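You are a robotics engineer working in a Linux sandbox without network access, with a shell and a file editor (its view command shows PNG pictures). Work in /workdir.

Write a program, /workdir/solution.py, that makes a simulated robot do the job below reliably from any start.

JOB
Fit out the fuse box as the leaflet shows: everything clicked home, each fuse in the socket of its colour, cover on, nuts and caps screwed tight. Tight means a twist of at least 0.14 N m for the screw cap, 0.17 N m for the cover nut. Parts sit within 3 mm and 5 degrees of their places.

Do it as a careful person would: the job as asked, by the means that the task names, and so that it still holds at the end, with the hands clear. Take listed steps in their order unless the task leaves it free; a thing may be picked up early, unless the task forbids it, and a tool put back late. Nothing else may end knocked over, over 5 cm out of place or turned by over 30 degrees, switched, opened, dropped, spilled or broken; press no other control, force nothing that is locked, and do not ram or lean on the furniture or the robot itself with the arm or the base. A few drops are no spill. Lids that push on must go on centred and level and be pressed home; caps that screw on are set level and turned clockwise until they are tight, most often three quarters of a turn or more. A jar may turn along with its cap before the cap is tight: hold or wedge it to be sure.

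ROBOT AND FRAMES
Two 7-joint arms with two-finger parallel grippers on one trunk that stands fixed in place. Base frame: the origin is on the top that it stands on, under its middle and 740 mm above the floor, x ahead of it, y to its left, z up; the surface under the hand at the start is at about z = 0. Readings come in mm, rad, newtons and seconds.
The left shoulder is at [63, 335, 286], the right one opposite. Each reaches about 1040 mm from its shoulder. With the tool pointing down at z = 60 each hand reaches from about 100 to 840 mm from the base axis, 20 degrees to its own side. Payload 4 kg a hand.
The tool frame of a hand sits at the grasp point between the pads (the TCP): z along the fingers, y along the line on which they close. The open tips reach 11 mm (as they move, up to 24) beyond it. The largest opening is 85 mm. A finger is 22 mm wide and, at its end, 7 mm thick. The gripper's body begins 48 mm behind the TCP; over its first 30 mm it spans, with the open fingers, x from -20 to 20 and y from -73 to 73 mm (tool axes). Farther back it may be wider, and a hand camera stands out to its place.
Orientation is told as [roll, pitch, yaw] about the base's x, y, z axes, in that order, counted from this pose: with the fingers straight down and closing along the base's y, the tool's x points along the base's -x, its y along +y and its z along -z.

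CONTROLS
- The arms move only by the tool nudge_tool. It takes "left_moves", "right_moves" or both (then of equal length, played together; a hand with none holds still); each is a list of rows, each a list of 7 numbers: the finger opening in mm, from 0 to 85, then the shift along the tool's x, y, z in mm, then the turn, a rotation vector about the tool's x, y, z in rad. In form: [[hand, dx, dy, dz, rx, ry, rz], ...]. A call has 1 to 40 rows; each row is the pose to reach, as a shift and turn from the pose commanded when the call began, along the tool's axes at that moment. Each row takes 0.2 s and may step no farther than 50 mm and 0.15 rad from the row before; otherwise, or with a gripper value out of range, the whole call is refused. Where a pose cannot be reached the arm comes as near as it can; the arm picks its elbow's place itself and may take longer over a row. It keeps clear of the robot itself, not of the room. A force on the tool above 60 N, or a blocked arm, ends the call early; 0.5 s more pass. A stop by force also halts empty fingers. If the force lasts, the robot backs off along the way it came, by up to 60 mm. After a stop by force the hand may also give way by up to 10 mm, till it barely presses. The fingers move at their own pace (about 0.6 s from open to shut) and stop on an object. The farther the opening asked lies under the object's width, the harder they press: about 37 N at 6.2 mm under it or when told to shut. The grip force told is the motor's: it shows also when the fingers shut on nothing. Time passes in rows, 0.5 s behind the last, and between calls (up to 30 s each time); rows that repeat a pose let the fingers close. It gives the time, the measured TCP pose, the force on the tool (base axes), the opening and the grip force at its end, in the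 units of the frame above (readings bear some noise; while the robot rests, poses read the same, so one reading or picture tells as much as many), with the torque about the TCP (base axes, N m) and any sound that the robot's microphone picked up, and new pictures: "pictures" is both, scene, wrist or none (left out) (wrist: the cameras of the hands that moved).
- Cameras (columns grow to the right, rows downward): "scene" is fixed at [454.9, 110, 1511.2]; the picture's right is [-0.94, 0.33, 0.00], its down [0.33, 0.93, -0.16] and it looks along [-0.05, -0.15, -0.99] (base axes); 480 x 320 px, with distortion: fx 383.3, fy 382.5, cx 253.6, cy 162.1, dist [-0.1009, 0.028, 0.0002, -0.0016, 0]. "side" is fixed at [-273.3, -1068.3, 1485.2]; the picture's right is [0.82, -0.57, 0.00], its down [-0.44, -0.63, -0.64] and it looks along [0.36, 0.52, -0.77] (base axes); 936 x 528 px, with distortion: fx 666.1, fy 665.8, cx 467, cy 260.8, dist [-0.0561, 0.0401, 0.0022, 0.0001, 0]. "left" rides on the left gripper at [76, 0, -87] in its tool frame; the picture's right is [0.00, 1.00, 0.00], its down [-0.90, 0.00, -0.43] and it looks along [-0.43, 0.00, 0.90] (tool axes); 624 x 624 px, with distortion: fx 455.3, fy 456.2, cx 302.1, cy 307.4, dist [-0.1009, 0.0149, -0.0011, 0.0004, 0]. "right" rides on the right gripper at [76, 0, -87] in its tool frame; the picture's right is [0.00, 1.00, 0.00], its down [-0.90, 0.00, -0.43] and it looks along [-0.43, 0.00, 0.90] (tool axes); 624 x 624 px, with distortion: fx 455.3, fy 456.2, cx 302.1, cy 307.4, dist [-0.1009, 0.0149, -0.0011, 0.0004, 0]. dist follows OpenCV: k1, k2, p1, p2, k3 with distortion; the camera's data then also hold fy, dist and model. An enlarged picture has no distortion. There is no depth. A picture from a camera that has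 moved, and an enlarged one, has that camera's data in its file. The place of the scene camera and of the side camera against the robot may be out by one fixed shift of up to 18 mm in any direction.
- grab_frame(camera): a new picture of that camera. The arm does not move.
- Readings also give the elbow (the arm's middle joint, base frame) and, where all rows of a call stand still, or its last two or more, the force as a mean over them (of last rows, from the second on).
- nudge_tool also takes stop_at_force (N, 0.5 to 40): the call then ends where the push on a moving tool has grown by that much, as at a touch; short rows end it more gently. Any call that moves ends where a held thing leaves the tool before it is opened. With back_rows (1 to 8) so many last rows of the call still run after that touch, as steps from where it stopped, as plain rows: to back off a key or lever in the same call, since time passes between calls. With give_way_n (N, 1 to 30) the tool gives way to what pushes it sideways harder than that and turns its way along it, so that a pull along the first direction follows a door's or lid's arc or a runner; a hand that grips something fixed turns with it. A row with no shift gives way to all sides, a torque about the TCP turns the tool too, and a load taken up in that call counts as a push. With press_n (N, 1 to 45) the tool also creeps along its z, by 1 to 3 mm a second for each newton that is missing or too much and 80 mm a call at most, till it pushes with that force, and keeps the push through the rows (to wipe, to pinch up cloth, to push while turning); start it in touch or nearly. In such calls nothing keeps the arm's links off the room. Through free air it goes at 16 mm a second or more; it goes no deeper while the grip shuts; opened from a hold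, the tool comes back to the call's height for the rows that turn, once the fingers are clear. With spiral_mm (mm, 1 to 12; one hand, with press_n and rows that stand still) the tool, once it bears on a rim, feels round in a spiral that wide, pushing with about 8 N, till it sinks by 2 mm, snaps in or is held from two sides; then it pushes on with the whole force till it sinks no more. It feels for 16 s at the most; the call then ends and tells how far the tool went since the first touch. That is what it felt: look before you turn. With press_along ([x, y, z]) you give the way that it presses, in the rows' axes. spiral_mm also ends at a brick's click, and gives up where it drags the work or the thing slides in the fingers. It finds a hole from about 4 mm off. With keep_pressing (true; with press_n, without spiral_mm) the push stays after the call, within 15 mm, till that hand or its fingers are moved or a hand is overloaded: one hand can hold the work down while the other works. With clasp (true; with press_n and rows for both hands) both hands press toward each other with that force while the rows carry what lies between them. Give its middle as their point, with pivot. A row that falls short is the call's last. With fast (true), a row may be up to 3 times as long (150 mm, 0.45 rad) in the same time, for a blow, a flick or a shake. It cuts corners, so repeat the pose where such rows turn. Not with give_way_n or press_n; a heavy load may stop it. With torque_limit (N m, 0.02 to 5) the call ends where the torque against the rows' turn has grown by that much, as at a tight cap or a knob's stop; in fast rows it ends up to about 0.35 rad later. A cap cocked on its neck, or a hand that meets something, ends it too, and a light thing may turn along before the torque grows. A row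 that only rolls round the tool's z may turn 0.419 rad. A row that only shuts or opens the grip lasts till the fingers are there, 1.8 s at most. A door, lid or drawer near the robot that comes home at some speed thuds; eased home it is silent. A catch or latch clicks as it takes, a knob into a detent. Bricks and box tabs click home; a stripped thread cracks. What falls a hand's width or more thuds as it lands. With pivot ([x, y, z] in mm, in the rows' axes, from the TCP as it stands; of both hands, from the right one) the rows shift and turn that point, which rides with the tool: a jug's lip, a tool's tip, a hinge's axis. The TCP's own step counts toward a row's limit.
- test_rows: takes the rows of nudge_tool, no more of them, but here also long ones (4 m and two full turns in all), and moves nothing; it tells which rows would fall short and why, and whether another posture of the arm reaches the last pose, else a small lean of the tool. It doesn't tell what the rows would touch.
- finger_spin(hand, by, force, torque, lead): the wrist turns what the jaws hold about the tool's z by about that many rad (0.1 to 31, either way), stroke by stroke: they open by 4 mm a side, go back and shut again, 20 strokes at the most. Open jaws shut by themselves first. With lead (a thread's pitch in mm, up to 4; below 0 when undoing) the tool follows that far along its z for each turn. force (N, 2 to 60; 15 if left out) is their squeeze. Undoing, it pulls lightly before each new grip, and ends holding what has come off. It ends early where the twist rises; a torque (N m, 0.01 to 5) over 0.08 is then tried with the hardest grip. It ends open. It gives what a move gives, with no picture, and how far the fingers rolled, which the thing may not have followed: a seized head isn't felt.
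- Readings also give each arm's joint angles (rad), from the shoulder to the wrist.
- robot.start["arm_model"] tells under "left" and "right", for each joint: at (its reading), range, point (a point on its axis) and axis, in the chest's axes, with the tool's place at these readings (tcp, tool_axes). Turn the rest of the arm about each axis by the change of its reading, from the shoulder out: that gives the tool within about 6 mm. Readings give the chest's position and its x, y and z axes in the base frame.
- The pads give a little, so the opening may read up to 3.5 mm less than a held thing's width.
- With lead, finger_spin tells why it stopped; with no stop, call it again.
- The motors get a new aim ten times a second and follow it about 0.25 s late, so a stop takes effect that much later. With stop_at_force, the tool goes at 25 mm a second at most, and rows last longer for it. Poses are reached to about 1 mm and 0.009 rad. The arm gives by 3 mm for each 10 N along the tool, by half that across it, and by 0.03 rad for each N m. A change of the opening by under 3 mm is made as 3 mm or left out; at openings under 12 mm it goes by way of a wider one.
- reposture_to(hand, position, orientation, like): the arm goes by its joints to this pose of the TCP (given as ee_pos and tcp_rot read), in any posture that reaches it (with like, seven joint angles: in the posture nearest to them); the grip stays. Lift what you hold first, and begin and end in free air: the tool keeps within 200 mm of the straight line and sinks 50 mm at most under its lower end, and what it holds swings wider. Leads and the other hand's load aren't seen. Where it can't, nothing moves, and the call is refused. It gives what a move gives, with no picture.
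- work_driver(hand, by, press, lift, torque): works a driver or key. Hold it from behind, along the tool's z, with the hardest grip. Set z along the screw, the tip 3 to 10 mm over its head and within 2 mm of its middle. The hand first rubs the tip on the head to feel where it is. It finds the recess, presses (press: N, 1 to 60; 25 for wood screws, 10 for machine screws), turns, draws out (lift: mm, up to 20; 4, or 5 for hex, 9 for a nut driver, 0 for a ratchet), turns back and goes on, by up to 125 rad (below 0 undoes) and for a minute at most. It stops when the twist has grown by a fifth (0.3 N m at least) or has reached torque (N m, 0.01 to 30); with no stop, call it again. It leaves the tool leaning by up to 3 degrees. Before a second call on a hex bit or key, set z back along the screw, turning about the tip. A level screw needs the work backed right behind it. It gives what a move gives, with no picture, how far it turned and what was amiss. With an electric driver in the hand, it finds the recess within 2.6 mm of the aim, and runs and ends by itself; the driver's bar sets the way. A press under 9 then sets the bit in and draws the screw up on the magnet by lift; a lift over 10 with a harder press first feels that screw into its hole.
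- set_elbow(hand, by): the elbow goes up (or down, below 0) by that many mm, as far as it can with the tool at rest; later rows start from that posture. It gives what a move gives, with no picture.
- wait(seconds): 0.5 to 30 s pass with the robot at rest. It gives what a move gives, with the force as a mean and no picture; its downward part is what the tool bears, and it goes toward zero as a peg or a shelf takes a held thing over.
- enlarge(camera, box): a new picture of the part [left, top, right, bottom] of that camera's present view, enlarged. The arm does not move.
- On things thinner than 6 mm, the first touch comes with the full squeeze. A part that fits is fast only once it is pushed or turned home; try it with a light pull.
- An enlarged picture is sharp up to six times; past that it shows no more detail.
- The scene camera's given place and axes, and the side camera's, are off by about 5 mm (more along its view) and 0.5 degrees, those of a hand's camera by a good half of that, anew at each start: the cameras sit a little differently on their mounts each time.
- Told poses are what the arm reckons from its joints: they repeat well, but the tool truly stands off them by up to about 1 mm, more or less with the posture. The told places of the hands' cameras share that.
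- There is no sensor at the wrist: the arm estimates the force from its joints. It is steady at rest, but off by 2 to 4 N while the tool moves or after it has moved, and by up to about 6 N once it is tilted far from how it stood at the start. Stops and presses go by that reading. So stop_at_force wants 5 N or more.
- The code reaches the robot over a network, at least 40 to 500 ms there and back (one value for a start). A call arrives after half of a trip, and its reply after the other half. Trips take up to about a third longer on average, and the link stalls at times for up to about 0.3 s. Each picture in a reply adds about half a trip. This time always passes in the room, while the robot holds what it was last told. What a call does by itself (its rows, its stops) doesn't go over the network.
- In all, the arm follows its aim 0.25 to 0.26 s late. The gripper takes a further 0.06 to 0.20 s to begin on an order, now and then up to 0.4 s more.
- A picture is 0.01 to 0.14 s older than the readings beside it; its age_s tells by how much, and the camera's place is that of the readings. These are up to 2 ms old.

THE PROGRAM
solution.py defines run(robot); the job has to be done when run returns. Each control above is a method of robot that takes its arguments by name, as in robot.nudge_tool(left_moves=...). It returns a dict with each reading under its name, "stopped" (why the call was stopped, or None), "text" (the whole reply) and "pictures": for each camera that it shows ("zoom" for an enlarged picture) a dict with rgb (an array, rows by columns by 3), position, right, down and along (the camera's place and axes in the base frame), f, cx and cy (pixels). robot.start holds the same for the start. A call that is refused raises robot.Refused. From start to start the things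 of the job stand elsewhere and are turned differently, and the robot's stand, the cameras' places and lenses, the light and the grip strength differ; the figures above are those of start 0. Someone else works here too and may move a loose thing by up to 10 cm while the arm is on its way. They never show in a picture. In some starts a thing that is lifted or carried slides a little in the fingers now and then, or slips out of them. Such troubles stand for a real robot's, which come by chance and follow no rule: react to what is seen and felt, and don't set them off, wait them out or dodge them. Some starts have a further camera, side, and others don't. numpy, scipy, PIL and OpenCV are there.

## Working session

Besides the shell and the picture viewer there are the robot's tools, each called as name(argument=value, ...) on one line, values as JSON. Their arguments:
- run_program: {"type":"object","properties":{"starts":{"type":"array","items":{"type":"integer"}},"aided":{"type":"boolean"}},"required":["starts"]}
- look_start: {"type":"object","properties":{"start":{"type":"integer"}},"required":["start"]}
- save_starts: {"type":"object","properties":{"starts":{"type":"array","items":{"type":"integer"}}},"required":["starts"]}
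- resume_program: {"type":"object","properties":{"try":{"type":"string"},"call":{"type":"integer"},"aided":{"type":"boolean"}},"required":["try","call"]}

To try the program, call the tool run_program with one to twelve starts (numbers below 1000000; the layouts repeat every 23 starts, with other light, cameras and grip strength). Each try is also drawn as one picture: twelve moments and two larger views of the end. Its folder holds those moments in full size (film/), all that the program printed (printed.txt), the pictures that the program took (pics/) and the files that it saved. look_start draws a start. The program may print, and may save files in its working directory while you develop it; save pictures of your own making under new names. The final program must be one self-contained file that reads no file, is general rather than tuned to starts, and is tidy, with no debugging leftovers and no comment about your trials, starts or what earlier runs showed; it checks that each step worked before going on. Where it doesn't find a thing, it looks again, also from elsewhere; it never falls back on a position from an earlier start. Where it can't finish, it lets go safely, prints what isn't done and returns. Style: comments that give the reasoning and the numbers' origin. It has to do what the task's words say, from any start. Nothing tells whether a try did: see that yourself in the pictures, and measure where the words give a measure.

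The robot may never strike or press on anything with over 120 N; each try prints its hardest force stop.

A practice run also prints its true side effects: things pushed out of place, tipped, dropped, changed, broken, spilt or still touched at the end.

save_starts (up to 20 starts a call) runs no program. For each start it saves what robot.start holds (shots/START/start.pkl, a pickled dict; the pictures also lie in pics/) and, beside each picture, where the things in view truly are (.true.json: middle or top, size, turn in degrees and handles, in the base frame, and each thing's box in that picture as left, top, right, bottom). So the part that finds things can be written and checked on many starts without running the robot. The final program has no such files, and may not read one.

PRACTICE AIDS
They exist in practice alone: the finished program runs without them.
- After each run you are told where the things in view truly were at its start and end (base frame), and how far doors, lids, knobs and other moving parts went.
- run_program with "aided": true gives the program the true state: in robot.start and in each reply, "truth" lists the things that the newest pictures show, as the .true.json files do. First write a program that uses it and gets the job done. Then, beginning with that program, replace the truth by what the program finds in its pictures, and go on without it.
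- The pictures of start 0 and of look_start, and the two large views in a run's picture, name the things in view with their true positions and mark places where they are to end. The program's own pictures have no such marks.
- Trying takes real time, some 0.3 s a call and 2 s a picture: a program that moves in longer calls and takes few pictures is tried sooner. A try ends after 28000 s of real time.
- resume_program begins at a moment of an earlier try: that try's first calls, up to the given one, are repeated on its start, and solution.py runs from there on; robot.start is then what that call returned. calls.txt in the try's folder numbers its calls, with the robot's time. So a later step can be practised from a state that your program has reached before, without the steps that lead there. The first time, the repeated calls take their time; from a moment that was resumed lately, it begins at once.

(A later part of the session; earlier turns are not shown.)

```bash
cd /workdir; cat src/c_hand.py src/d_vision.py | head -c 29000
```

```text
# ------------------------------------------------------------------- the hand and its grips

PAD_HALF_WIDTH = 11.0
WIDEST = 85.0


def tip_reach(opening):
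    """How far the fingertips stand beyond the TCP.  They swing on 57 mm links, which gives
    the stated 11 mm when wide open and 24 mm at most."""
    return np.sqrt(57.15 ** 2 - (opening / 2 - 6) ** 2) - 32.98


@functools.lru_cache(100)
def hand_balls(opening, padding=0):
    """The gripper and its camera as balls (x, y, z, radius) in the tool's frame, measured
    from pictures that one hand took of the other.  padding swells all but the fingers."""
    y, tip = opening / 2, tip_reach(opening)
    knuckle, crank = np.array([y + 25.5, tip - 51]), np.array([61, -86 + 1.2 * (tip - 11)])
    finger = ([(x, y + 3.5, tip - 3.5, 3.5) for x in (-8, 0, 8)]
              + [(x, y + 6.5, tip - back, 6.5) for x in (-5.5, 5.5) for back in (12, 22, 32)]
              + [(x, y + 8, tip - 44, 7) for x in (-12.5, 12.5)]
              + [(x, *knuckle, 6.5) for x in (-7.5, 0, 7.5)]
              + [(x, *(knuckle + share * (crank - knuckle)), 9) for x in (-6, 6) for share in (0.35, 0.7)]
              + [(0, y + 16, tip - 49, 9), (0, 52, -76, 17), (0, 22, -68, 21), (0, 20, -95, 25), (57, 26, -150, 22)])
    mirrored = [(x, -y, z, r) for x, y, z, r in finger]
    body = [(-38, 0, -100, 20), (48, 0, -102, 18), (80, 0, -98, 21), (57, 0, -150, 22)]
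    wrist = [(0, 0, z, 41) for z in range(-125, -280, -35)]
    balls = np.array(finger + mirrored + body + wrist, float)
    balls[balls[:, 3] > 15, 3] += padding
    return balls


# Ways to hold: how far the tips go past the part's middle (None is as deep as can be), how
# far the pads sit to one side, and the doubt that this casts, as a cost.  All but the first are
# for a part that has fallen between other things.  2 mm short, friction still holds a round one.
HOLDS = [(None, 0, 0), (4, 0, 1), (-2, 0, 4), (4, 7, 3), (4, -7, 3), (-2, 7, 6), (-2, -7, 6)]


class Grip:
    """A way to hold a part: the tool's pose in the part's frame, and the opening there."""

    def __init__(self, T, width, fits=False, doubt=0):
        self.T, self.width, self.doubt = T, width, doubt
        self.fits = fits  # whether the part can be put into the box in this grip


def grips_across(shape, axis, faces, fit_tips=None):
    """Grips that close along one of the part's axes on two faces of a block, in steps of 15
    degrees round that axis.

    The pads go as deep as they can while their corners stay 1.5 mm inside the block: then the
    part can lie on any of its sides with the fingers clear of the bench.  Straight from above,
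    with the tips at the height fit_tips, is the grip in which it goes into the box.
    """
    middle, half, _, _ = faces
    closing, width, grips = np.eye(3)[axis], 2 * half[axis], []
    directions = np.round(turn(axis, circle(24))[:, :, (axis + 1) % 3], 9)
    for along, (depth, aside, doubt) in itertools.product(directions, HOLDS):
        tips = middle + np.sign(along) * (half - PAD_HALF_WIDTH * np.abs(np.cross(closing, along)) - 1.5)
        fits = along[2] == -1 and fit_tips is not None and depth is None
        if fits:
            tips[2] = fit_tips
        if depth is not None:
            tips = middle + depth * along + aside * np.cross(closing, along)
        # More than 46 mm behind the tips the fingers' links close in on the part.
        tips -= along * max(0, ((tips - shape.skin) @ along).max() - 46)
        for y in (closing, -closing):
            T = pose(tips - tip_reach(width) * along, np.c_[np.cross(y, along), y, along])
            balls = hand_balls(width + 1)
            if (shape.distance(placed(T, balls[:, :3])) > balls[:, 3]).all():
                grips.append(Grip(T, width, fits, doubt))
    return grips


UPRIGHT, UPSIDE_DOWN = np.eye(3), turn(1, np.pi)
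ON_SIDES = [turn(1, np.pi / 2), turn(1, -np.pi / 2)]
ON_ENDS = [turn(0, np.pi / 2), turn(0, -np.pi / 2)]


class Kind:
    """A kind of loose part.

    rests: the ways in which it can lie on the bench.
    symmetry: how many turns about its axis leave it the same (24 stands for round).
    The heights of its foot in the box are: hover, clear of all that it could meet if off
    centre; entered, under which it has surely found its hole; and seat, when it is home.
    push is the force that takes it there, unless it has a thread with a pitch and a torque.
    One that has to click home has a crown: a flat spot on which fingertips can press.
    """

    def __init__(self, name, count, shape, colour, rests, symmetry, grips,
                 hover, entered, seat, push, crown=None, pitch=0, torque=0):
        self.name, self.count, self.shape, self.colour = name, count, shape, colour
        self.symmetry, self.is_round, self.grips = symmetry, symmetry > 2, grips
        self.hover, self.entered, self.seat = hover, entered, seat
        self.push, self.crown, self.pitch, self.torque = push, crown, pitch, torque
        # Each rest as a pose with the middle over the origin and the lowest point on the bench.
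        corners = np.vstack(shape.corners())
        self.rests = [pose([*-(R @ shape.centre)[:2], -(corners @ R[2]).min()], R) for R in rests]
        outer = shape.edges[::len(shape.edges) // 60 + 1, :3]
        self.balls = np.c_[outer, np.full(len(outer), shape.radius / 20)]  # for keeping it clear

    def __str__(self):
        return self.name

    def equivalents(self, T):
        """The poses in which it looks as it does in the pose T."""
        return T @ pose(R=turn(2, circle(self.symmetry)))


def round_kind(name, count, shape, colour, width, floor, fit_tips, **home):
    # Every other grip is the one before it with the part turned half round.
    grips = grips_across(shape, 1, block(width / 2, width / 2, (floor, shape.high[2])), fit_tips)[::2]
    # Lying close to something, it may leave room only for a grip by its ends.
    grips += grips_across(shape, 2, block(width / 2 - 3, 20, (0, shape.high[2])))[:2 * len(HOLDS)]
    return Kind(name, count, shape, colour, [UPRIGHT, ON_SIDES[0], UPSIDE_DOWN], 24, grips, **home)


def bar_kind(name, colour):
    shape = bar_shape(colour)
    # The pocket's wall comes up to 5 mm of the bar's height; the tips stay 3 mm over it.
    grips = (grips_across(shape, 0, block(7, 20, (0, 20)), fit_tips=8)
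             + grips_across(shape, 1, block(7, 32, (0, 20))) + grips_across(shape, 2, block(7, 20, (0, 26))))
    return Kind(name, 1, shape, colour, [UPRIGHT, ON_SIDES[0], ON_ENDS[0], UPSIDE_DOWN], 2, grips,
                hover=34, entered=19.3, seat=FLOOR + 0.6, push=32, crown=(0, 0, 26.5))


def module_kind(name, colour, *front):
    shape = module_shape(colour, front)
    # Between its neighbours a module can only be held by its nose, just over the shoulders.
    # The other grips, by its sides or by a shoulder, also keep off the lever.
    grips = (grips_across(shape, 1, block(18, 22.5, (45, 67)), fit_tips=47)
             + grips_across(shape, 0, block(18, 18, (12, 50)))
             + [grip for y in (-36, 36) for grip in grips_across(shape, 2, block(18, 10, (0, 45), at=(0, y)))])
    return Kind(name, 1, shape, colour, [UPRIGHT, *ON_SIDES, *ON_ENDS, UPSIDE_DOWN], 1, grips,
                hover=102, entered=22, seat=19, push=28, crown=(0, 13, 67))


def lever(colour):
    return block(15, 3.5, (67, 76), colour, (0, -10.5))


GROMMET_KIND = round_kind("grommet", 3, GROMMET, BLACK, 25, 0, 9,
                          hover=32, entered=19.5, seat=FLOOR + 0.6, push=32, crown=(0, 0, 26))
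NEUTRAL_BAR, EARTH_BAR = bar_kind("neutral bar", BLUE), bar_kind("earth bar", GREEN)
MODULES = [  # from left to right, as in the leaflet
    module_kind("main switch", RED, lever(BLACK)),
    module_kind("earth-leakage breaker", WHITE, lever(BLUE)),
    module_kind("timer", BLACK, drum(7.5, (67, 73), WHITE, (0, -8))),
    module_kind("bell transformer", TAN, *(block(13, 0.8, film(67), ANY, (0, y - 0.2)) for y in range(-17, 0, 4)))]
FUSES = {colour: round_kind(name + " fuse", 1, fuse_shape(colour), colour, 21, 14, 35.5,
                            hover=82, entered=40.5, seat=38, push=8)
         for colour, name in ((GREEN, "green"), (RED, "red"), (BLUE, "blue"), (YELLOW, "yellow"))}
COVER_KIND = Kind("cover", 1, COVER, WHITE, [UPRIGHT], 1,
                  grips_across(COVER, 1, block(15, 7, (52, 70), at=(0, 10)), fit_tips=54),
                  hover=104, entered=19, seat=16.8, push=15)
NUT_KIND = round_kind("nut", 2, NUT, YELLOW, 24.7, 0, 3.5,
                      hover=89, entered=76.8, seat=68.6, push=6, pitch=1.25, torque=0.25)
CAP_KIND = round_kind("cap", 4, CAP, WHITE, 34, 0, 14,
                      hover=98, entered=73, seat=62, push=6, pitch=3, torque=0.21)
KINDS = [GROMMET_KIND, EARTH_BAR, NEUTRAL_BAR, *MODULES, *FUSES.values(), COVER_KIND, NUT_KIND, CAP_KIND]


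class Part(Thing):
    """A part, with the pictures that have shown it at its pose, and whether it lies flat on the bench."""

    def __init__(self, kind, T, quality=0.0, views=(), flat=True):
        super().__init__(kind.shape, T)
        self.kind, self.quality, self.views, self.flat = kind, quality, views, flat
        self.installed = False
        self.doubted = False  # if it isn't at T any more, or may not be

    def overlaps(self, other):
        return min(a.distance(b.centre[None], 6)[0] for a, b in ((self, other), (other, self))) < 6


# -------------------------------------------------------------------------------- vision

class Camera:
    """What has been learnt about one hand's camera."""

    def __init__(self):
        self.mount = np.eye(4)  # its true pose relative to the told one
        self.wood_tints = []

    def colours(self, rgb):
        """For each colour class, how well each pixel fits it (in per cent), and which pixels are wood.

        Exposure and colour cast vary, so the bench's wood is the reference.  In log ratios,
        red = log R/G and blue = log B/G, wood lies at (0.25, -0.31) from a neutral grey; the
        limits are set between the spreads of the parts' faces in pictures of all lightings.
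        """
        r, g, b = np.moveaxis(np.log(cv2.GaussianBlur(rgb.astype(np.float32), (0, 0), 0.8) + 3), 2, 0)
        red, blue = r - g, b - g
        woody = (red > 0.17) & (red < 0.45) & (np.abs(red + blue + 0.07) < 0.12) & (g > 3.4)
        if woody.mean() > 0.15 or not self.wood_tints:
            self.wood_tints.append([np.median(red[woody]), np.median(blue[woody])])
        tint = np.median(self.wood_tints, 0).astype(np.float32)
        red, blue = red - tint[0] + 0.25, blue - tint[1] - 0.31
        warmth, yellowness = red - blue, -red - blue
        wood = (np.abs(warmth - 0.56) < 0.2) & (np.abs(yellowness - 0.06) < 0.09) & (g > 3.2)
        light = g - np.median(g[wood] if wood.mean() > 0.02 else g - 0.6)

        maps = np.full((ANY + 1,) + g.shape, 0.5, np.float32)
        maps[RED] = ramp(red, 0.36, 0.5) * ramp(-yellowness, 0.12, 0.3)
        # Green blurred into wood is a dark olive; bright pixels of that hue are glaring brass.
        olive = ramp(yellowness, 0.11, 0.19) * ramp(-red, -0.12, -0.02) * ramp(-light, -0.3, -0.1)
        maps[GREEN] = np.maximum(ramp(-red, 0.08, 0.2) * ramp(-blue, -0.02, 0.12), olive)
        maps[BLUE] = ramp(blue, 0.06, 0.18)
        maps[YELLOW] = ramp(yellowness, 0.11, 0.19) * ramp(red, -0.16, -0.06)
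        plain = 1 - maps[:TAN].max(0)
        grey = plain * ramp(-warmth, -0.4, -0.25)
        # A white part's shaded sides are grey: they count neither for it nor against it.
        maps[WHITE] = grey * (0.5 + 0.5 * ramp(light, 0.05, 0.4))
        maps[BLACK] = np.maximum(grey * ramp(-light, -0.45, -0.15), plain * ramp(-light, 0.7, 1.1))
        # Overexposed, tan looks as white as white does; the shaded sides then have to tell.
        maps[TAN] = np.maximum(maps[YELLOW], 0.93 * grey * ramp(g, np.log(190), np.log(215)))
        maps[BRASS] = 0.5 + 0.5 * np.maximum(maps[YELLOW], plain * ramp(light, 0.5, 0.75))
        maps[HOLE] = 1 - maps[WHITE]
        # Blur, shade and glare spoil a colour, so only wood counts fully against it.
        maps[:WHITE] = np.maximum(maps[:WHITE], 0.35 * ~wood)
        return (100 * maps + 0.5).astype(np.uint8), wood


def camera_pose(picture):
    axes = np.c_[picture["right"], picture["down"], picture["along"]]
    return pose(picture["position"], Rotation.from_matrix(axes).as_matrix())


SHADES = 100  # steps to each grey level of a smoothed picture


class View:
    """One picture, undistorted.  in_front are the robot's own balls at that moment."""

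    def __init__(self, picture, camera, in_front):
        self.focal = np.array([picture["f"], picture["fy"]])
        self.middle = np.array([picture["cx"], picture["cy"]])
        K = np.array([[self.focal[0], 0, self.middle[0]], [0, self.focal[1], self.middle[1]], [0, 0, 1]])
        rgb = cv2.undistort(picture["rgb"], K, np.array(picture["dist"]))
        self.size = np.array(rgb.shape[1::-1])
        self.smooth = cv2.GaussianBlur(rgb.astype(np.uint16) * SHADES, (0, 0), 0.7)
        self.maps, self.wood = camera.colours(rgb)
        self.told = camera_pose(picture)
        self.camera = camera
        self.blocked = np.zeros(rgb.shape[:2], np.uint8)
        sphere = unit(np.array([p for p in itertools.product((-1, 0, 1), repeat=3) if any(p)]))
        for ball in in_front[length(in_front[:, :3] - self.eye) > in_front[:, 3] + 5]:  # all but the camera's own
            self.paint(self.blocked, ball[:3] + (ball[3] * 1.05 + 0.5) * sphere)
        self.heed([])

    @property
    def T(self):
        return self.told @ self.camera.mount

    @property
    def eye(self):
        return self.T[:3, 3]

    def depth(self, points):
        return (points - self.eye) @ self.T[:3, 2]

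    def project(self, points):
        T = self.T
        local = (points - T[:3, 3]) @ T[:3, :3]
        return local[..., :2] / np.maximum(local[..., 2:], 1) * self.focal + self.middle

    def on_level(self, pixels, height):
        """Where the rays through pixels come down to a height."""
        xy = (np.asarray(pixels, float) - self.middle) / self.focal
        rays = np.concatenate([xy, np.ones(xy.shape[:-1] + (1,))], -1) @ self.T[:3, :3].T
        return self.eye + rays * (height - self.eye[2]) / np.minimum(rays[..., 2:], -1e-3)

    def lookup(self, pixels):
        """Array indices of pixels, and whether they lie in the picture."""
        inside = ((pixels > 2) & (pixels < self.size - 3)).all(-1)
        ij = np.clip(pixels + 0.5, 0, self.size - 1).astype(int)
        return (ij[..., 1], ij[..., 0]), inside

    def open_to(self, points):
        """Whether points are in the picture and not behind the robot."""
        index, inside = self.lookup(self.project(points))
        return inside & (self.blocked[index] == 0)

    def paint(self, mask, points, value=1):
        """Fill the picture of the convex hull of points, as far as it lies 15 mm before the camera."""
        ahead = self.depth(points)[:, None] - 15
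        near, far = ahead[:, 0] <= 0, ahead[:, 0] > 0
        shares = ahead[far] / (ahead[far] - ahead[near, None])
        cuts = points[far] + shares * (points[near, None] - points[far])
        if far.any():
            pixels = self.project(np.vstack([points[far], *cuts])).round().astype(np.int32)
            cv2.fillConvexPoly(mask, cv2.convexHull(pixels), float(value))

    def tops(self, things):
        """For each pixel the top of the highest solid of things that shows there, or 0.
        The outlines are two pixels wider all round, for the blur."""
        tops = np.zeros_like(self.blocked)
        solids = [placed(thing.T, corners) for thing in things for corners in thing.shape.corners()]
        for corners in sorted(solids, key=lambda corners: corners[:, 2].max()):
            self.paint(tops, corners, np.ceil(corners[:, 2].max()))
        return cv2.dilate(tops, np.ones((5, 5), np.uint8))

    def heed(self, things):
        """Note for each pixel the height under which the robot or things may hide a point."""
        self.known = [Thing(thing.shape, thing.T) for thing in things]  # without their own pictures
        self.hidden_under = np.maximum(255 * self.blocked, self.tops(things))
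        return self

    def shows_bare(self, thing):
        """Whether there is bare wood where a thing should appear."""
        points = placed(thing.T, thing.shape.skin)
        return (self.open_to(points) & self.wood[self.lookup(self.project(points))[0]]).mean() > 0.8

    def unhidden(self, points, things):
        """Whether the lines of sight to points pass all things, tried at growing steps."""
        steps = np.array([1.5, 3, 5, 8, 12, 17, 23, 30, 39, 50, 63, 80, 100])
        probes = points[:, None] + unit(self.eye - points)[:, None] * steps[:, None]
        seen = self.open_to(points)
        for thing in things_near(things, probes, 0.01) if len(points) else []:
            seen[seen] = thing.distance(probes[seen], 0.01).min(1, initial=1) > -0.05
        return seen

    def changes_since(self, before):
        """A copy of this view in which a part can only be where an earlier picture from the
        same place was different, and the mask of those pixels."""
        pixels = np.stack(np.meshgrid(*map(np.arange, self.size)), -1)
        old = cv2.remap(before.smooth, before.project(self.on_level(pixels, 40)).astype(np.float32), None,
                        cv2.INTER_LINEAR, borderMode=cv2.BORDER_REPLICATE)
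        new, old, near = np.log(self.smooth / SHADES + 30), np.log(old / SHADES + 30), np.ones((3, 3), np.uint8)
        new -= np.median(new - old, (0, 1))  # the exposure may differ
        # A pixel has changed if it is unlike all old ones next to it; grain stays under 0.06.
        change = np.maximum(new - cv2.dilate(old, near), cv2.erode(old, near) - new).max(-1)
        change[cv2.dilate(self.blocked, near, iterations=10) > 0] = 0  # the fingers move with the camera
        # A white part on white shows by its rim alone, so each patch is filled out.
        mask = np.zeros_like(self.blocked)
        for patch in blobs(cv2.dilate((change > 0.1).astype(np.uint8), near), 100):
            cv2.fillConvexPoly(mask, cv2.convexHull(patch.astype(np.int32)), 1)
        view = copy.copy(self)
        view.maps = self.maps * mask
        return view, mask

    def edges_across(self, pixels, normals, reach):
        """The contrast along normals at half-pixel steps, out to reach on both sides and one
        step more.  It is relative to the brightness there; grain stays under 0.04."""
        line = pixels[:, None] + np.arange(-reach - 1, reach + 1.01, 0.5)[:, None] * normals[:, None]
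        along = normals[:, None, ::-1] * [1, -1]
        profile = np.mean([cv2.remap(self.smooth, (line + o * along).astype(np.float32), None,
                                     cv2.INTER_LINEAR) for o in (-1.5, 0, 1.5)], 0) / SHADES
        return length(profile[:, 2:] - profile[:, :-2]) / (profile.mean((1, 2)) + 25)[:, None]


ON_BENCH = np.array([20, 20, 0.4, 1e-4, 1e-4, 0.5])  # spreads for fit_edges: shifts, then turns
LEVEL = np.array([10, 10, 3, 0.004, 0.004, 0.05])
LOOSE = np.array([10, 10, 10, 0.3, 0.3, 0.3])
NEARLY = np.array([1, 1, 1, 0.005, 0.005, 0.005])

SCATTER = np.vstack([np.zeros(6), np.random.default_rng(0).normal(size=(700, 6))])


def edge_profiles(views, shape, T, reach, axes):
    """For the shape's visible edge points: by how many pixels each moves across its edge for
    shifts along and turns about axes, and the pictures' contrast across the edge."""
    centre, rates, contrasts = placed(T, shape.centre), [np.zeros((0, 6))], [np.zeros((0, 4 * reach + 3))]
    for view in views:
        points, directions = shape.outline(placed(inverse(T), view.eye))
        points, directions = placed(T, points), directions @ T[:3, :3].T
        seen = view.unhidden(points, [Thing(shape, T), *view.known])
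        # Edges that crowd together in the picture count once.
        kept = np.flatnonzero(seen)[np.unique(view.project(points[seen]) // 3, axis=0, return_index=True)[1]]
        points, directions = points[kept], directions[kept]
        if len(points) >= 8:
            pixels = view.project(points)
            normals = unit(view.project(points + 0.1 * directions) - pixels + 1e-9)[:, ::-1] * [1, -1]
            motions = [*axes.T, *(np.cross(a, points - centre) for a in axes.T)]
            rates.append(np.transpose([((view.project(points + 1e-4 * m) - pixels) * normals).sum(1) * 1e4
                                       for m in motions]))
            contrasts.append(view.edges_across(pixels, normals, reach))
    return np.vstack(rates), np.vstack(contrasts)


def best_motion(rates, peaks, reach, spread):
    """The motion within reach that lays the most edge points on peaks of contrast, found by
    trying many at ever finer scales.  Going for the nearest peaks would mix up parallel edges."""
    best, scale = np.zeros(6), np.minimum(spread, 0.5 * reach / (np.sqrt((rates ** 2).mean(0)) + 1e-9))
    for shrink in (1, 0.4, 0.15):
        width = int(shrink * reach / 3) * 2 + 3
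        ridges = cv2.GaussianBlur(cv2.dilate(peaks, np.ones((1, width), np.uint8)), (width + 2, 1), 0)
        tries = best + shrink * scale * SCATTER
        steps = np.clip(2 * (rates @ tries.T + reach) + 0.5, 0, 4 * reach).astype(int)
        scores = np.take_along_axis(ridges, steps, 1).mean(0) - 0.001 * ((tries / spread) ** 2).sum(1)
        best = tries[scores.argmax()]
    return best


def fit_edges(views, shape, T, spread, reach, axes=np.eye(3)):
    """Move a shape so that its edges lie on those of the pictures, up to reach pixels away.

    spread is how far it may be from T, as standard deviations along and about axes.
    Returns the pose and the share of its visible edges that were found within a pixel.
    """
    moved, support = np.zeros(6), 0.0
    for stage, reach in enumerate((int(reach), 3, 2, 2)):
        rates, contrast = edge_profiles(views, shape, T, reach, axes)
        if len(rates) == 0:
            return T, 0.0
        before, here, after = contrast[:, :-2], contrast[:, 1:-1], contrast[:, 2:]
        # Capped, so that a few glaring edges don't outweigh many plain ones.
        peaks = np.where((here >= after) & (here > before), np.minimum(here, 0.2), 0)
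        if stage == 0:
            step = best_motion(rates, peaks, reach, spread)
        else:
            steps = np.arange(-reach, reach + 0.01, 0.5)
            at = np.arange(len(peaks)), (peaks * np.exp(-1.4 * (steps / reach) ** 2)).argmax(1)
            bend = np.minimum(before[at] - 2 * here[at] + after[at], -1e-9)
            offsets, found = steps[at[1]] + 0.25 * (before[at] - after[at]) / bend, peaks[at] > 0.05
            # The edges' errors go together, so all of them count as one reading good to 0.15 px.
            step, weight = np.zeros(6), 1 / (0.15 ** 2 * len(rates))
            for scale in (reach, reach / 2, reach / 3, reach / 4):
                w = weight * found / (1 + ((offsets - rates @ step) / scale) ** 2) ** 2
                step = np.linalg.solve(rates.T * w @ rates + np.diag(spread ** -2.0),
                                       rates.T * w @ offsets - moved / spread ** 2)
            support = np.mean(found & (np.abs(offsets - rates @ step) < 1))
        moved += step
        T = twisted(T, placed(T, shape.centre), axes @ step[:3], axes @ step[3:])
    return T, support


def colour_match(view, shape, T):
    """For poses T: by how many pixels the shape's colours outweigh other ones where it would
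    appear, the same as a share of the pixels that count, and the share of it that shows."""
    points = placed(T, shape.skin)
    normals = shape.normal @ np.swapaxes(T[..., :3, :3], -1, -2)
    facing = np.maximum((normals * (view.eye - points)).sum(-1), 0) * (shape.skin_colour != ANY)
    area = shape.area * facing * view.focal.prod() / np.maximum(view.depth(points), 20) ** 3
    index, inside = view.lookup(view.project(points))
    shown = area * (inside & (points[..., 2] > view.hidden_under[index]))
    fit = view.maps[(shape.skin_colour, *index)] / 50 - 1
    # The light comes from above, so a wrong colour counts less on an upright face, and least
    # on a white one, which takes on that of the wood.
    upright = np.where(shape.skin_colour == WHITE, 0.15, 0.5)
    counted = shown * np.where(fit > 0, 1, upright + (1 - upright) * np.maximum(normals[..., 2], 0))
    score = (counted * fit).sum(-1)
    return score, score / (counted.sum(-1) + 1), shown.sum(-1) / (area.sum(-1) + 1)


def blobs(mask, smallest):
    """The pixels (column, row) of each connected patch of at least the smallest area."""
    count, labels, stats, _ = cv2.connectedComponentsWithStats(mask.astype(np.uint8))
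    return [np.argwhere(labels == i)[:, ::-1] for i in range(1, count) if stats[i, 4] >= smallest]


def seeds(view, kind, wanted):
    """Points over the bench where a patch of its colour suggests a part of this kind."""
    mask = cv2.morphologyEx(((view.maps[kind.colour] > 55) & (view.hidden_under == 0)).astype(np.uint8),
                            cv2.MORPH_OPEN, np.ones((2, 2), np.uint8))
    size = np.sort(2 * kind.shape.bounds)
    places = []
    for patch in blobs(mask, 15):
        points = view.on_level(patch, size[0] / 2)
        points = points[wanted(points)]
        if len(points) == 0:
            continue
        area = len(points) * (view.depth(points.mean(0)) / view.focal[0]) ** 2
        if area < 0.15 * size[0] * size[1] or area > 12 * size[1] * size[2]:
            continue
        # A patch too large for one part may be several that touch: try it cell by cell.
        pitch = 1e5 if area < 1.8 * size[1] * size[2] else 0.8 * size[1]
        _, cell, counts = np.unique((points[:, :2] - points[:, :2].min(0)) // pitch, axis=0,
                                    return_inverse=True, return_counts=True)
        places += [points[cell.ravel() == i].mean(0)
                   for i in np.flatnonzero(counts > 0.3 * counts.max())]
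    return places


def colour_score(views, shape, T):
    return sum(colour_match(view, shape, T)[0] for view in views)


def flat_guesses(views, kind, place, sectors):
    """Parts lying flat on the bench round a point, placed so as to fit the pictures' colours.
    Most look much alike from both ends, so each of so many sectors of yaw gives its own."""
    shape, eye = kind.shape, views[-1].eye
    around = np.array([(x, y, 0) for x in (-1, 0, 1) for y in (-1, 0, 1)])
    for rest in kind.rests:
        spins = not (kind.is_round and abs(rest[2, 2]) > 0.9)
        at = (eye + (place - eye) * (placed(rest, shape.centre)[2] - eye[2]) / (place - eye)[2]) * [1, 1, 0]
        for yaws in np.split(circle(24), sectors) if spins else [np.zeros(1)]:
            best_at, stride = at, 0.25 * shape.radius
            for halving in range(5):
                T = pose((best_at + stride * around)[:, None], turn(2, yaws)) @ rest
                i, j = np.unravel_index(colour_score(views, shape, T).argmax(), T.shape[:2])
                best_at, stride = best_at + stride * around[i], stride * 0.55
                yaws = yaws[j] + np.array([0, -0.17, 0.17] if spins else [0]) * 0.6 ** halving
            yield Part(kind, T[i, j])


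def free_guesses(views, kind, places):
    """Parts that lie anyhow, as on or against other things, with their middles near places.

    Random poses climb toward the pictures' colours by ever smaller steps.  They turn only as
    far as the gaps between them call for, since shade misleads about the way a part faces."""
    shape, chance = kind.shape, np.random.default_rng(0)
    count, finalists, turning = (120, 120, 0.1) if kind.is_round else (600, 60, 0.6)
    # The cover is too wide to fall over: it stays within some 25 degrees of the level.
    turns = chance.normal(size=(count, 4)) * ([0.1, 0.1, 1, 1] if kind is COVER_KIND else 1)
    T = pose(chance.choice(places, count), Rotation.from_quat(turns).as_matrix())
    rounds = 11 if kind is COVER_KIND else 7  # the last step is 1 to 3 mm
    for step, survivors in zip(0.4 * 0.7 ** np.arange(rounds), np.geomspace(count, finalists, rounds).astype(int)):
        steps = step * SCATTER[:20]
        T = T[:, None] @ pose(shape.radius * steps[:, :3], Rotation.from_rotvec(turning * steps[:, 3:]).as_matrix())
        scores = np.array([colour_score(views, shape, tries @ pose(-shape.centre)) for tries in T])
        T = T[range(len(T)), scores.argmax(1)][np.argsort(-scores.max(1))[:survivors]]
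    return [Part(kind, middle @ pose(-shape.centre), flat=False) for middle in T]


def best_match(views, guesses, least_seen):
    """The part that best explains the pictures, from guesses that are fitted to their edges,
    with the number of pixels that it explains; or (None, 0).  Its quality is that in the last
    picture, where the share least_seen of it must show."""
    def odds(part):
        if not part.flat:  # with its greater freedom 
```

```bash
cd /workdir; cat src/c_hand.py src/d_vision.py | tail -c +29001; cat src/e_chain.py src/f_room.py
```

```text
it can be made to fit better by chance
            return 0.8
        if part.T[2, 2] > -0.9:
            return 1
        # From afar a part on its head looks like one on its foot, which is far more common.
        # From close by, a nut on its head fits both models alike, and an upright one only its own.
        return 0.5 if views[-1].depth(part.centre) > 300 else 1.3 if part.kind is NUT_KIND else 0.8

    def clearance(kind, T):
        return gap(balls_at(T, kind.balls * [1, 1, 1, 0]), [BENCH_TOP, *views[-1].known], MAST)

    scored = [(odds(guess) * colour_score(views, guess.shape, guess.T), guess) for guess in guesses]
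    best, most, enough = None, 0, max(10, 0.6 * max(score for score, _ in scored))
    for guess in (guess for score, guess in scored if score > enough):
        shape, spread, explained = guess.shape, ON_BENCH if guess.flat else LOOSE, 0
        reach = np.clip(6 * views[-1].focal[0] / views[-1].depth(guess.centre), 4, 20)  # 6 mm
        T, support = fit_edges(views, shape, guess.T, spread, reach)
        for view in views:
            if len(views) > 1:  # each picture's place is off by its own mm or so
                T_there, support = fit_edges([view], shape, T, np.minimum(spread, NEARLY), 3)
            score, purity, shown = colour_match(view, shape, T if len(views) == 1 else T_there)
            explained += odds(guess) * score * support ** 2
        explained *= 1 - 0.6 * ramp(-clearance(guess.kind, T), 3, 7)  # it can't be sunk into another thing
        if shown > least_seen and explained > most:
            best, most = Part(guess.kind, T, support * ramp(purity, 0.05, 0.45), views, guess.flat), explained
    if best and not best.flat:
        # The pictures give its height to a few mm only; what it rests on gives it better.
        lifted = raised(best.T, np.arange(-4, 5, 0.5))
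        lowest = np.argmax(clearance(best.kind, lifted) > -0.3)
        if lowest > 0:
            best.T, _ = fit_edges(views, best.shape, lifted[lowest], LOOSE * [1, 1, 0.01, 0.05, 0.05, 0.05], 5)
    return best, most


def stands_alone(view, part):
    """Whether there is mostly bare wood round a part, so that it isn't a piece of something
    larger.  What can't be seen counts half."""
    inner = np.pad(view.tops([part]) > 0, 3).astype(np.uint8)
    ring = np.argwhere(cv2.dilate(inner, np.ones((7, 7), np.uint8)) > inner) - 3
    index, inside = view.lookup(ring[:, ::-1])
    return inside.mean() > 0.9 and np.where(view.hidden_under[index] > 0, 0.5, ~view.wood[index]).mean() < 0.22


GOOD = 0.5  # true matches come out over 0.6, chance ones under 0.4


def find_parts(view, kinds, wanted, least=GOOD):
    """Parts of these kinds that lie on the bench in a picture, apart from the things it heeds.
    wanted tells for points whether to search there; least is the quality asked for."""
    matches = [best_match([view], flat_guesses([view], kind, place, 2), 0.7)
               for kind in kinds for place in seeds(view, kind, wanted)]
    parts = []
    for part, _ in sorted(matches, key=lambda m: -m[1]):
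        if part and part.quality > least and stands_alone(view, part):
            if colour_match(view, part.shape, part.T)[2] > 0.6:  # else a better match has explained these pixels
                parts.append(part)
                view.heed([*view.known, part])
    return parts


def find_again(views, part):
    """A part near where it is believed to be, in pictures of which the last is a close one; or None."""
    guesses = [part, *flat_guesses(views, part.kind, part.centre, 24)] if part.flat else [part]
    seen, _ = best_match(views, guesses, 0.3)
    if len(views) > 1 and not (seen and seen.flat and seen.quality > 0.6):
        guesses += free_guesses(views, part.kind, [part.centre])
        seen, _ = best_match(views, guesses, 0.3)
    if seen and seen.kind in MODULES:  # from afar it may have been taken for another one
        seen, _ = best_match(views, [Part(kind, seen.T @ pose(R=turn(2, yaw)), flat=seen.flat)
                                     for kind in MODULES for yaw in circle(2)], 0.3)
    return seen if seen and seen.kind is part.kind else None


def find_fallen(views, earlier, kind, known):
    """A part of this kind that has come into view since earlier pictures were taken from the
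    same places, wherever and however it lies; or None."""
    views, masks = zip(*(view.changes_since(before) for view, before in zip(views, earlier)))
    views, matches = [view.heed(known) for view in views], [(None, 0)]
    for view, mask in zip(views, masks):
        for patch in sorted(blobs(mask, 150), key=len)[-3:]:
            places = view.on_level(patch.mean(0), np.arange(10, 125, 5)[:, None])
            # Along that ray, only places that have changed in the other pictures too will do.
            for other, other_mask in zip(views, masks):
                index, _ = other.lookup(other.project(places))
                places = places[(other_mask[index] > 0) | (other.hidden_under[index] > places[:, 2])]
            if len(places):
                matches.append(best_match(views, free_guesses(views, kind, places), 0))
    return max(matches, key=lambda match: match[1])[0]


def find_box(view):
    """The box's pose, by the blue and green floors of its two bar pockets; or None."""
    def pockets(colour):
        return [view.on_level(patch, FLOOR).mean(0) for patch in
                blobs(cv2.dilate(((view.maps[colour] > 50) & (view.blocked == 0)).astype(np.uint8),
                                 np.ones((5, 5), np.uint8)), 200)]

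    best, most = None, GOOD
    for blue, green in itertools.product(pockets(BLUE), pockets(GREEN)):
        if abs(length(green - blue) - 2 * POCKET_X) < 14:
            R = turn(2, np.arctan2(*(green - blue)[1::-1]))
            T = pose(((green + blue) / 2 - RAIL_Y * R[:, 1]) * [1, 1, 0], R)
            T, support = fit_edges([view], BOX, T, LEVEL * [1, 1, 2, 1, 1, 1], 12)
            if support > most:
                best, most = T, support
    return best


def read_labels(views, box):
    """The colours of the sockets from left to right, by the labels in front of them."""
    patch = np.array(list(itertools.product(range(-10, 11, 2), (-3, 0, 3), [FLOOR + 0.3])))
    scores = np.zeros((len(SOCKET_AT), ANY + 1))
    for view, (i, (x, _)) in itertools.product(views, enumerate(SOCKET_AT)):
        points = placed(box, patch + [x, LABEL_Y, 0])
        points = points[view.unhidden(points, [Thing(BOX, box)])]
        scores[i] += view.maps[(slice(None), *view.lookup(view.project(points))[0])].sum(1)
    return max(itertools.permutations(FUSES), key=lambda order: scores[range(len(order)), order].sum())


# ---------------------------------------------------------------------------- kinematics

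SWIVELS = np.radians(np.arange(-90, 91, 10))  # the elbow's places round the shoulder-wrist line
LIMIT_MARGIN = 0.06  # rad kept from each joint's end, for the robot's own small corrections
WRIST_BEND = 0.12  # rad kept from a straight wrist, where the joints beside it turn wildly


class Chain:
    """One arm's kinematics, from the model that the robot gives at the start."""

    def __init__(self, start, hand):
        model = start["arm_model"][hand]
        # Undo the angles at which the model is given: the arm then stands straight up, with
        # the joints' axes along z and y by turns.
        T, points, axes = pose(start["chest position"]), [], []
        for point, axis, angle in zip(np.array(model["point"]), unit(np.array(model["axis"])), model["at"]):
            points.append(placed(T, point))
            axes.append(T[:3, :3] @ axis)
            T = T @ twisted(np.eye(4), point, 0, -angle * axis)
        self.points = np.array(points + [placed(T, model["tcp"])])
        self.axis = np.abs(axes).argmax(1)
        self.sign = np.sign(np.array(axes)[range(7), self.axis])
        self.tool_axes = np.round(T[:3, :3] @ np.transpose(model["tool_axes"]))
        self.limits = np.array(model["range"])
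        self.shoulder = np.r_[self.points[0, :2], self.points[1, 2]]
        self.upper_arm, self.forearm, self.hand = np.diff(self.points[1::2, 2])

    def frames(self, q):
        """For postures q (count x 7): the joints' points and axes, and the tool's poses."""
        R, points, axes = np.tile(np.eye(3), (len(q), 1, 1)), [np.tile(self.points[0], (len(q), 1))], []
        for i in range(7):
            axes.append(R[:, :, self.axis[i]] * self.sign[i])
            R = R @ turn(self.axis[i], q[:, i] * self.sign[i])
            points.append(points[i] + R @ (self.points[i + 1] - self.points[i]))
        return np.stack(points[:7], 1), np.stack(axes, 1), pose(points[7], R @ self.tool_axes)

    def tool(self, q):
        return self.frames(np.atleast_2d(q))[2].reshape(np.shape(q)[:-1] + (4, 4))

    def margin(self, q):
        return np.minimum(q - self.limits[:, 0], self.limits[:, 1] - q).min(-1)

    def postures(self, T):
        """Rough postures that give the tool the pose T, and how awkward each is (in seconds,
        so that it can be weighed against travel).  The links' small offsets are left out."""
        line = T[:3, 3] - self.hand * T[:3, 2] - self.shoulder
        distance, u = length(line), unit(line)
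        bend = (distance ** 2 - self.upper_arm ** 2 - self.forearm ** 2) / (2 * self.upper_arm * self.forearm)
        if abs(bend) > 1:
            return np.zeros((0, 7)), np.zeros(0)
        elbow = np.full(len(SWIVELS), np.arccos(bend))
        top = unit(UP - u[2] * u)
        out = np.cos(SWIVELS)[:, None] * top + np.sin(SWIVELS)[:, None] * np.cross(u, top)
        along = (self.upper_arm + self.forearm * bend) / distance
        z, y = along * u + np.sqrt(1 - along ** 2) * out, np.cross(out, u)
        upper = np.stack([np.cross(y, z), y, z], 2)
        wrist = np.swapaxes(upper @ turn(1, elbow), 1, 2) @ T[:3, :3] @ self.tool_axes.T

        def angles(R, side):  # about z, y and z again; there are two solutions
            return np.c_[np.arctan2(side * R[:, 1, 2], side * R[:, 0, 2]),
                         side * np.arccos(np.clip(R[:, 2, 2], -1, 1)),
                         np.arctan2(side * R[:, 2, 1], -side * R[:, 2, 0])]

        q = np.vstack([np.c_[angles(upper, a), elbow, angles(wrist, b)]
                       for a in (1, -1) for b in (1, -1)]) * self.sign
        margin = self.margin(q)
        # The robot is most at ease with its elbow up and its joints well within their ranges.
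        awkward = 8 * np.abs(np.tile(SWIVELS, 4)) + 40 * np.maximum(0.3 - margin, 0) + 6 * (np.abs(q[:, 2]) > 1.6)
        return q[margin > 0], awkward[margin > 0]

    def follow(self, q, poses):
        """The exact postures near q for each of poses, or None if one is out of reach."""
        q = np.tile(q, (len(poses), 1))
        for _ in range(6):
            points, axes, T = self.frames(q)
            # 300 mm count as much as 1 rad.
            error = np.c_[(poses - T)[:, :3, 3] / 300,
                          Rotation.from_matrix(poses[:, :3, :3] @ np.swapaxes(T[:, :3, :3], 1, 2)).as_rotvec()]
            J = np.concatenate([np.cross(axes, T[:, None, :3, 3] - points) / 300, axes], 2)
            q += (J @ np.linalg.solve(np.swapaxes(J, 1, 2) @ J + 1e-3 * np.eye(6), error[..., None]))[..., 0]
        return q if length(error).max() < 0.003 and self.margin(q).min() > LIMIT_MARGIN else None

    def balls(self, q, carried):
        """For postures q: the column, the upper arm, the forearm and what the tool carries
        (balls in its frame), each as balls.  The radii take in the joints' housings."""
        points, _, T = self.frames(q)

        def link(a, b, count, radius):
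            centres = np.linspace(a, b, count, axis=1)
            return np.concatenate([centres, np.full(centres.shape[:2] + (1,), radius)], 2)

        foot = np.tile(self.shoulder * [1, 1, 0], (len(q), 1))
        return (link(foot, points[:, 1], 9, 50), link(points[:, 1], points[:, 3], 10, 58),
                link(points[:, 3], points[:, 5], 8, 52), balls_at(T, carried))


def balls_at(T, balls):
    centres = placed(T, balls[:, :3])
    return np.concatenate([centres, np.broadcast_to(balls[:, 3:], centres.shape[:-1] + (1,))], -1)


def travel_time(q, to):
    """Seconds that reposture_to takes, as timed."""
    return 0.7 + 2.9 * np.abs(to - q).max(-1)


# ------------------------------------------------------------------------------ the room

# The robot's camera mast between the arms, as balls: foot, bracket, leaning pole and head.
MAST = np.array([(0, 0, z, 50) for z in (5, 40)]
                + [(x, y, 97, 26) for x in range(-110, 66, 25) for y in (-12, 12)]
                + [(-23 - 0.237 * z, 0, 110 + z, 26) for z in range(0, 650, 25)]
                + [(-135, 0, 830, 80)], float)
BENCH_TOP = Thing(Body([block(3000, 3000, (-100, 0))]), np.eye(4))
# Routes keep 15 mm over this, and so over any loose part that isn't where it is believed to be.
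CLUTTER = Thing(BENCH_TOP.shape, pose(70 * UP))

# The bench's free top in the box's frame; the box is screwed to it.  Beyond it lie a wall at
# the left and at the back, and another job's things at the right.
BENCH_X, BENCH_Y = (-605, 800), (-432, 405)


def furniture(box):
    """The fixed things round the box, measured from pictures and made 10 mm or so larger."""
    leaflet = pose((0, 172, 0), turn(0, -0.515))  # it leans back; the block takes in its stand
    return [Thing(BOX, box),
            Thing(Body([block((201, 384), (50, 98), (0, 33))]), box),  # the empty fuse rack
            Thing(Body([block(222, (0, 60), (0, 355))]), box @ leaflet),
            Thing(Body([block(222, (200, BENCH_Y[1]), (0, 8))]), box),
            Thing(Body([block(60, (290, BENCH_Y[1]), (0, 200))]), box),
            Thing(Body([block((-900, BENCH_X[0]), 1500, (0, 2000))]), box),
            Thing(Body([block(1500, (BENCH_Y[1], 700), (0, 2000))]), box),
            Thing(Body([block((BENCH_X[1], 1500), BENCH_Y, (0, 350))]), box)]


# Till the box is found, the arms keep over the leaflet's height and clear of the walls as
# they would be if the robot stood as near to them as the bench allows.
UNKNOWN_ROOM = [Thing(Body([solid]), np.eye(4)) for solid in (
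    block((250, 1500), 1500, (0, 320)), block((630, 1500), 1500, (0, 2000)),
    block(1500, (420, 1500), (0, 2000)))]


def gap(balls, things, spheres, enough=30.0):
    """The least distance of each set of balls (... x count x 4) from things and from spheres
    (other balls); larger distances than enough are told as enough."""
    centres, radii = balls[..., :3], balls[..., 3]
    reach = radii.max() + enough
    least = np.full(radii.shape, enough)
    for thing in things_near(things, centres, reach):
        least = np.minimum(least, thing.distance(centres, radii + enough) - radii)
    low, high = centres.reshape(-1, 3).min(0), centres.reshape(-1, 3).max(0)
    for sphere in spheres[length(spheres[:, :3] - spheres[:, :3].clip(low, high)) < spheres[:, 3] + reach]:
        least = np.minimum(least, length(centres - sphere[:3]) - radii - sphere[3])
    return least.min(-1)


def gap_between(balls, others):
    """The least distance between two sets of balls (count x ... x 4), for each count."""
    a, b = balls[:, :, None], others[:, None]
    return (length(a[..., :3] - b[..., :3]) - a[..., 3] - b[..., 3]).min((1, 2))


def in_sight(eye, points, balls):
    """Whether the lines from eye to points pass all balls."""
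    rays = unit(points - eye)
    along = rays @ (balls[:, :3] - eye).T
    passes = length(balls[:, :3] - eye) ** 2 - along ** 2 > balls[:, 3] ** 2
    return (passes | (along < 0) | (along > length(points - eye)[:, None])).all(1)
```

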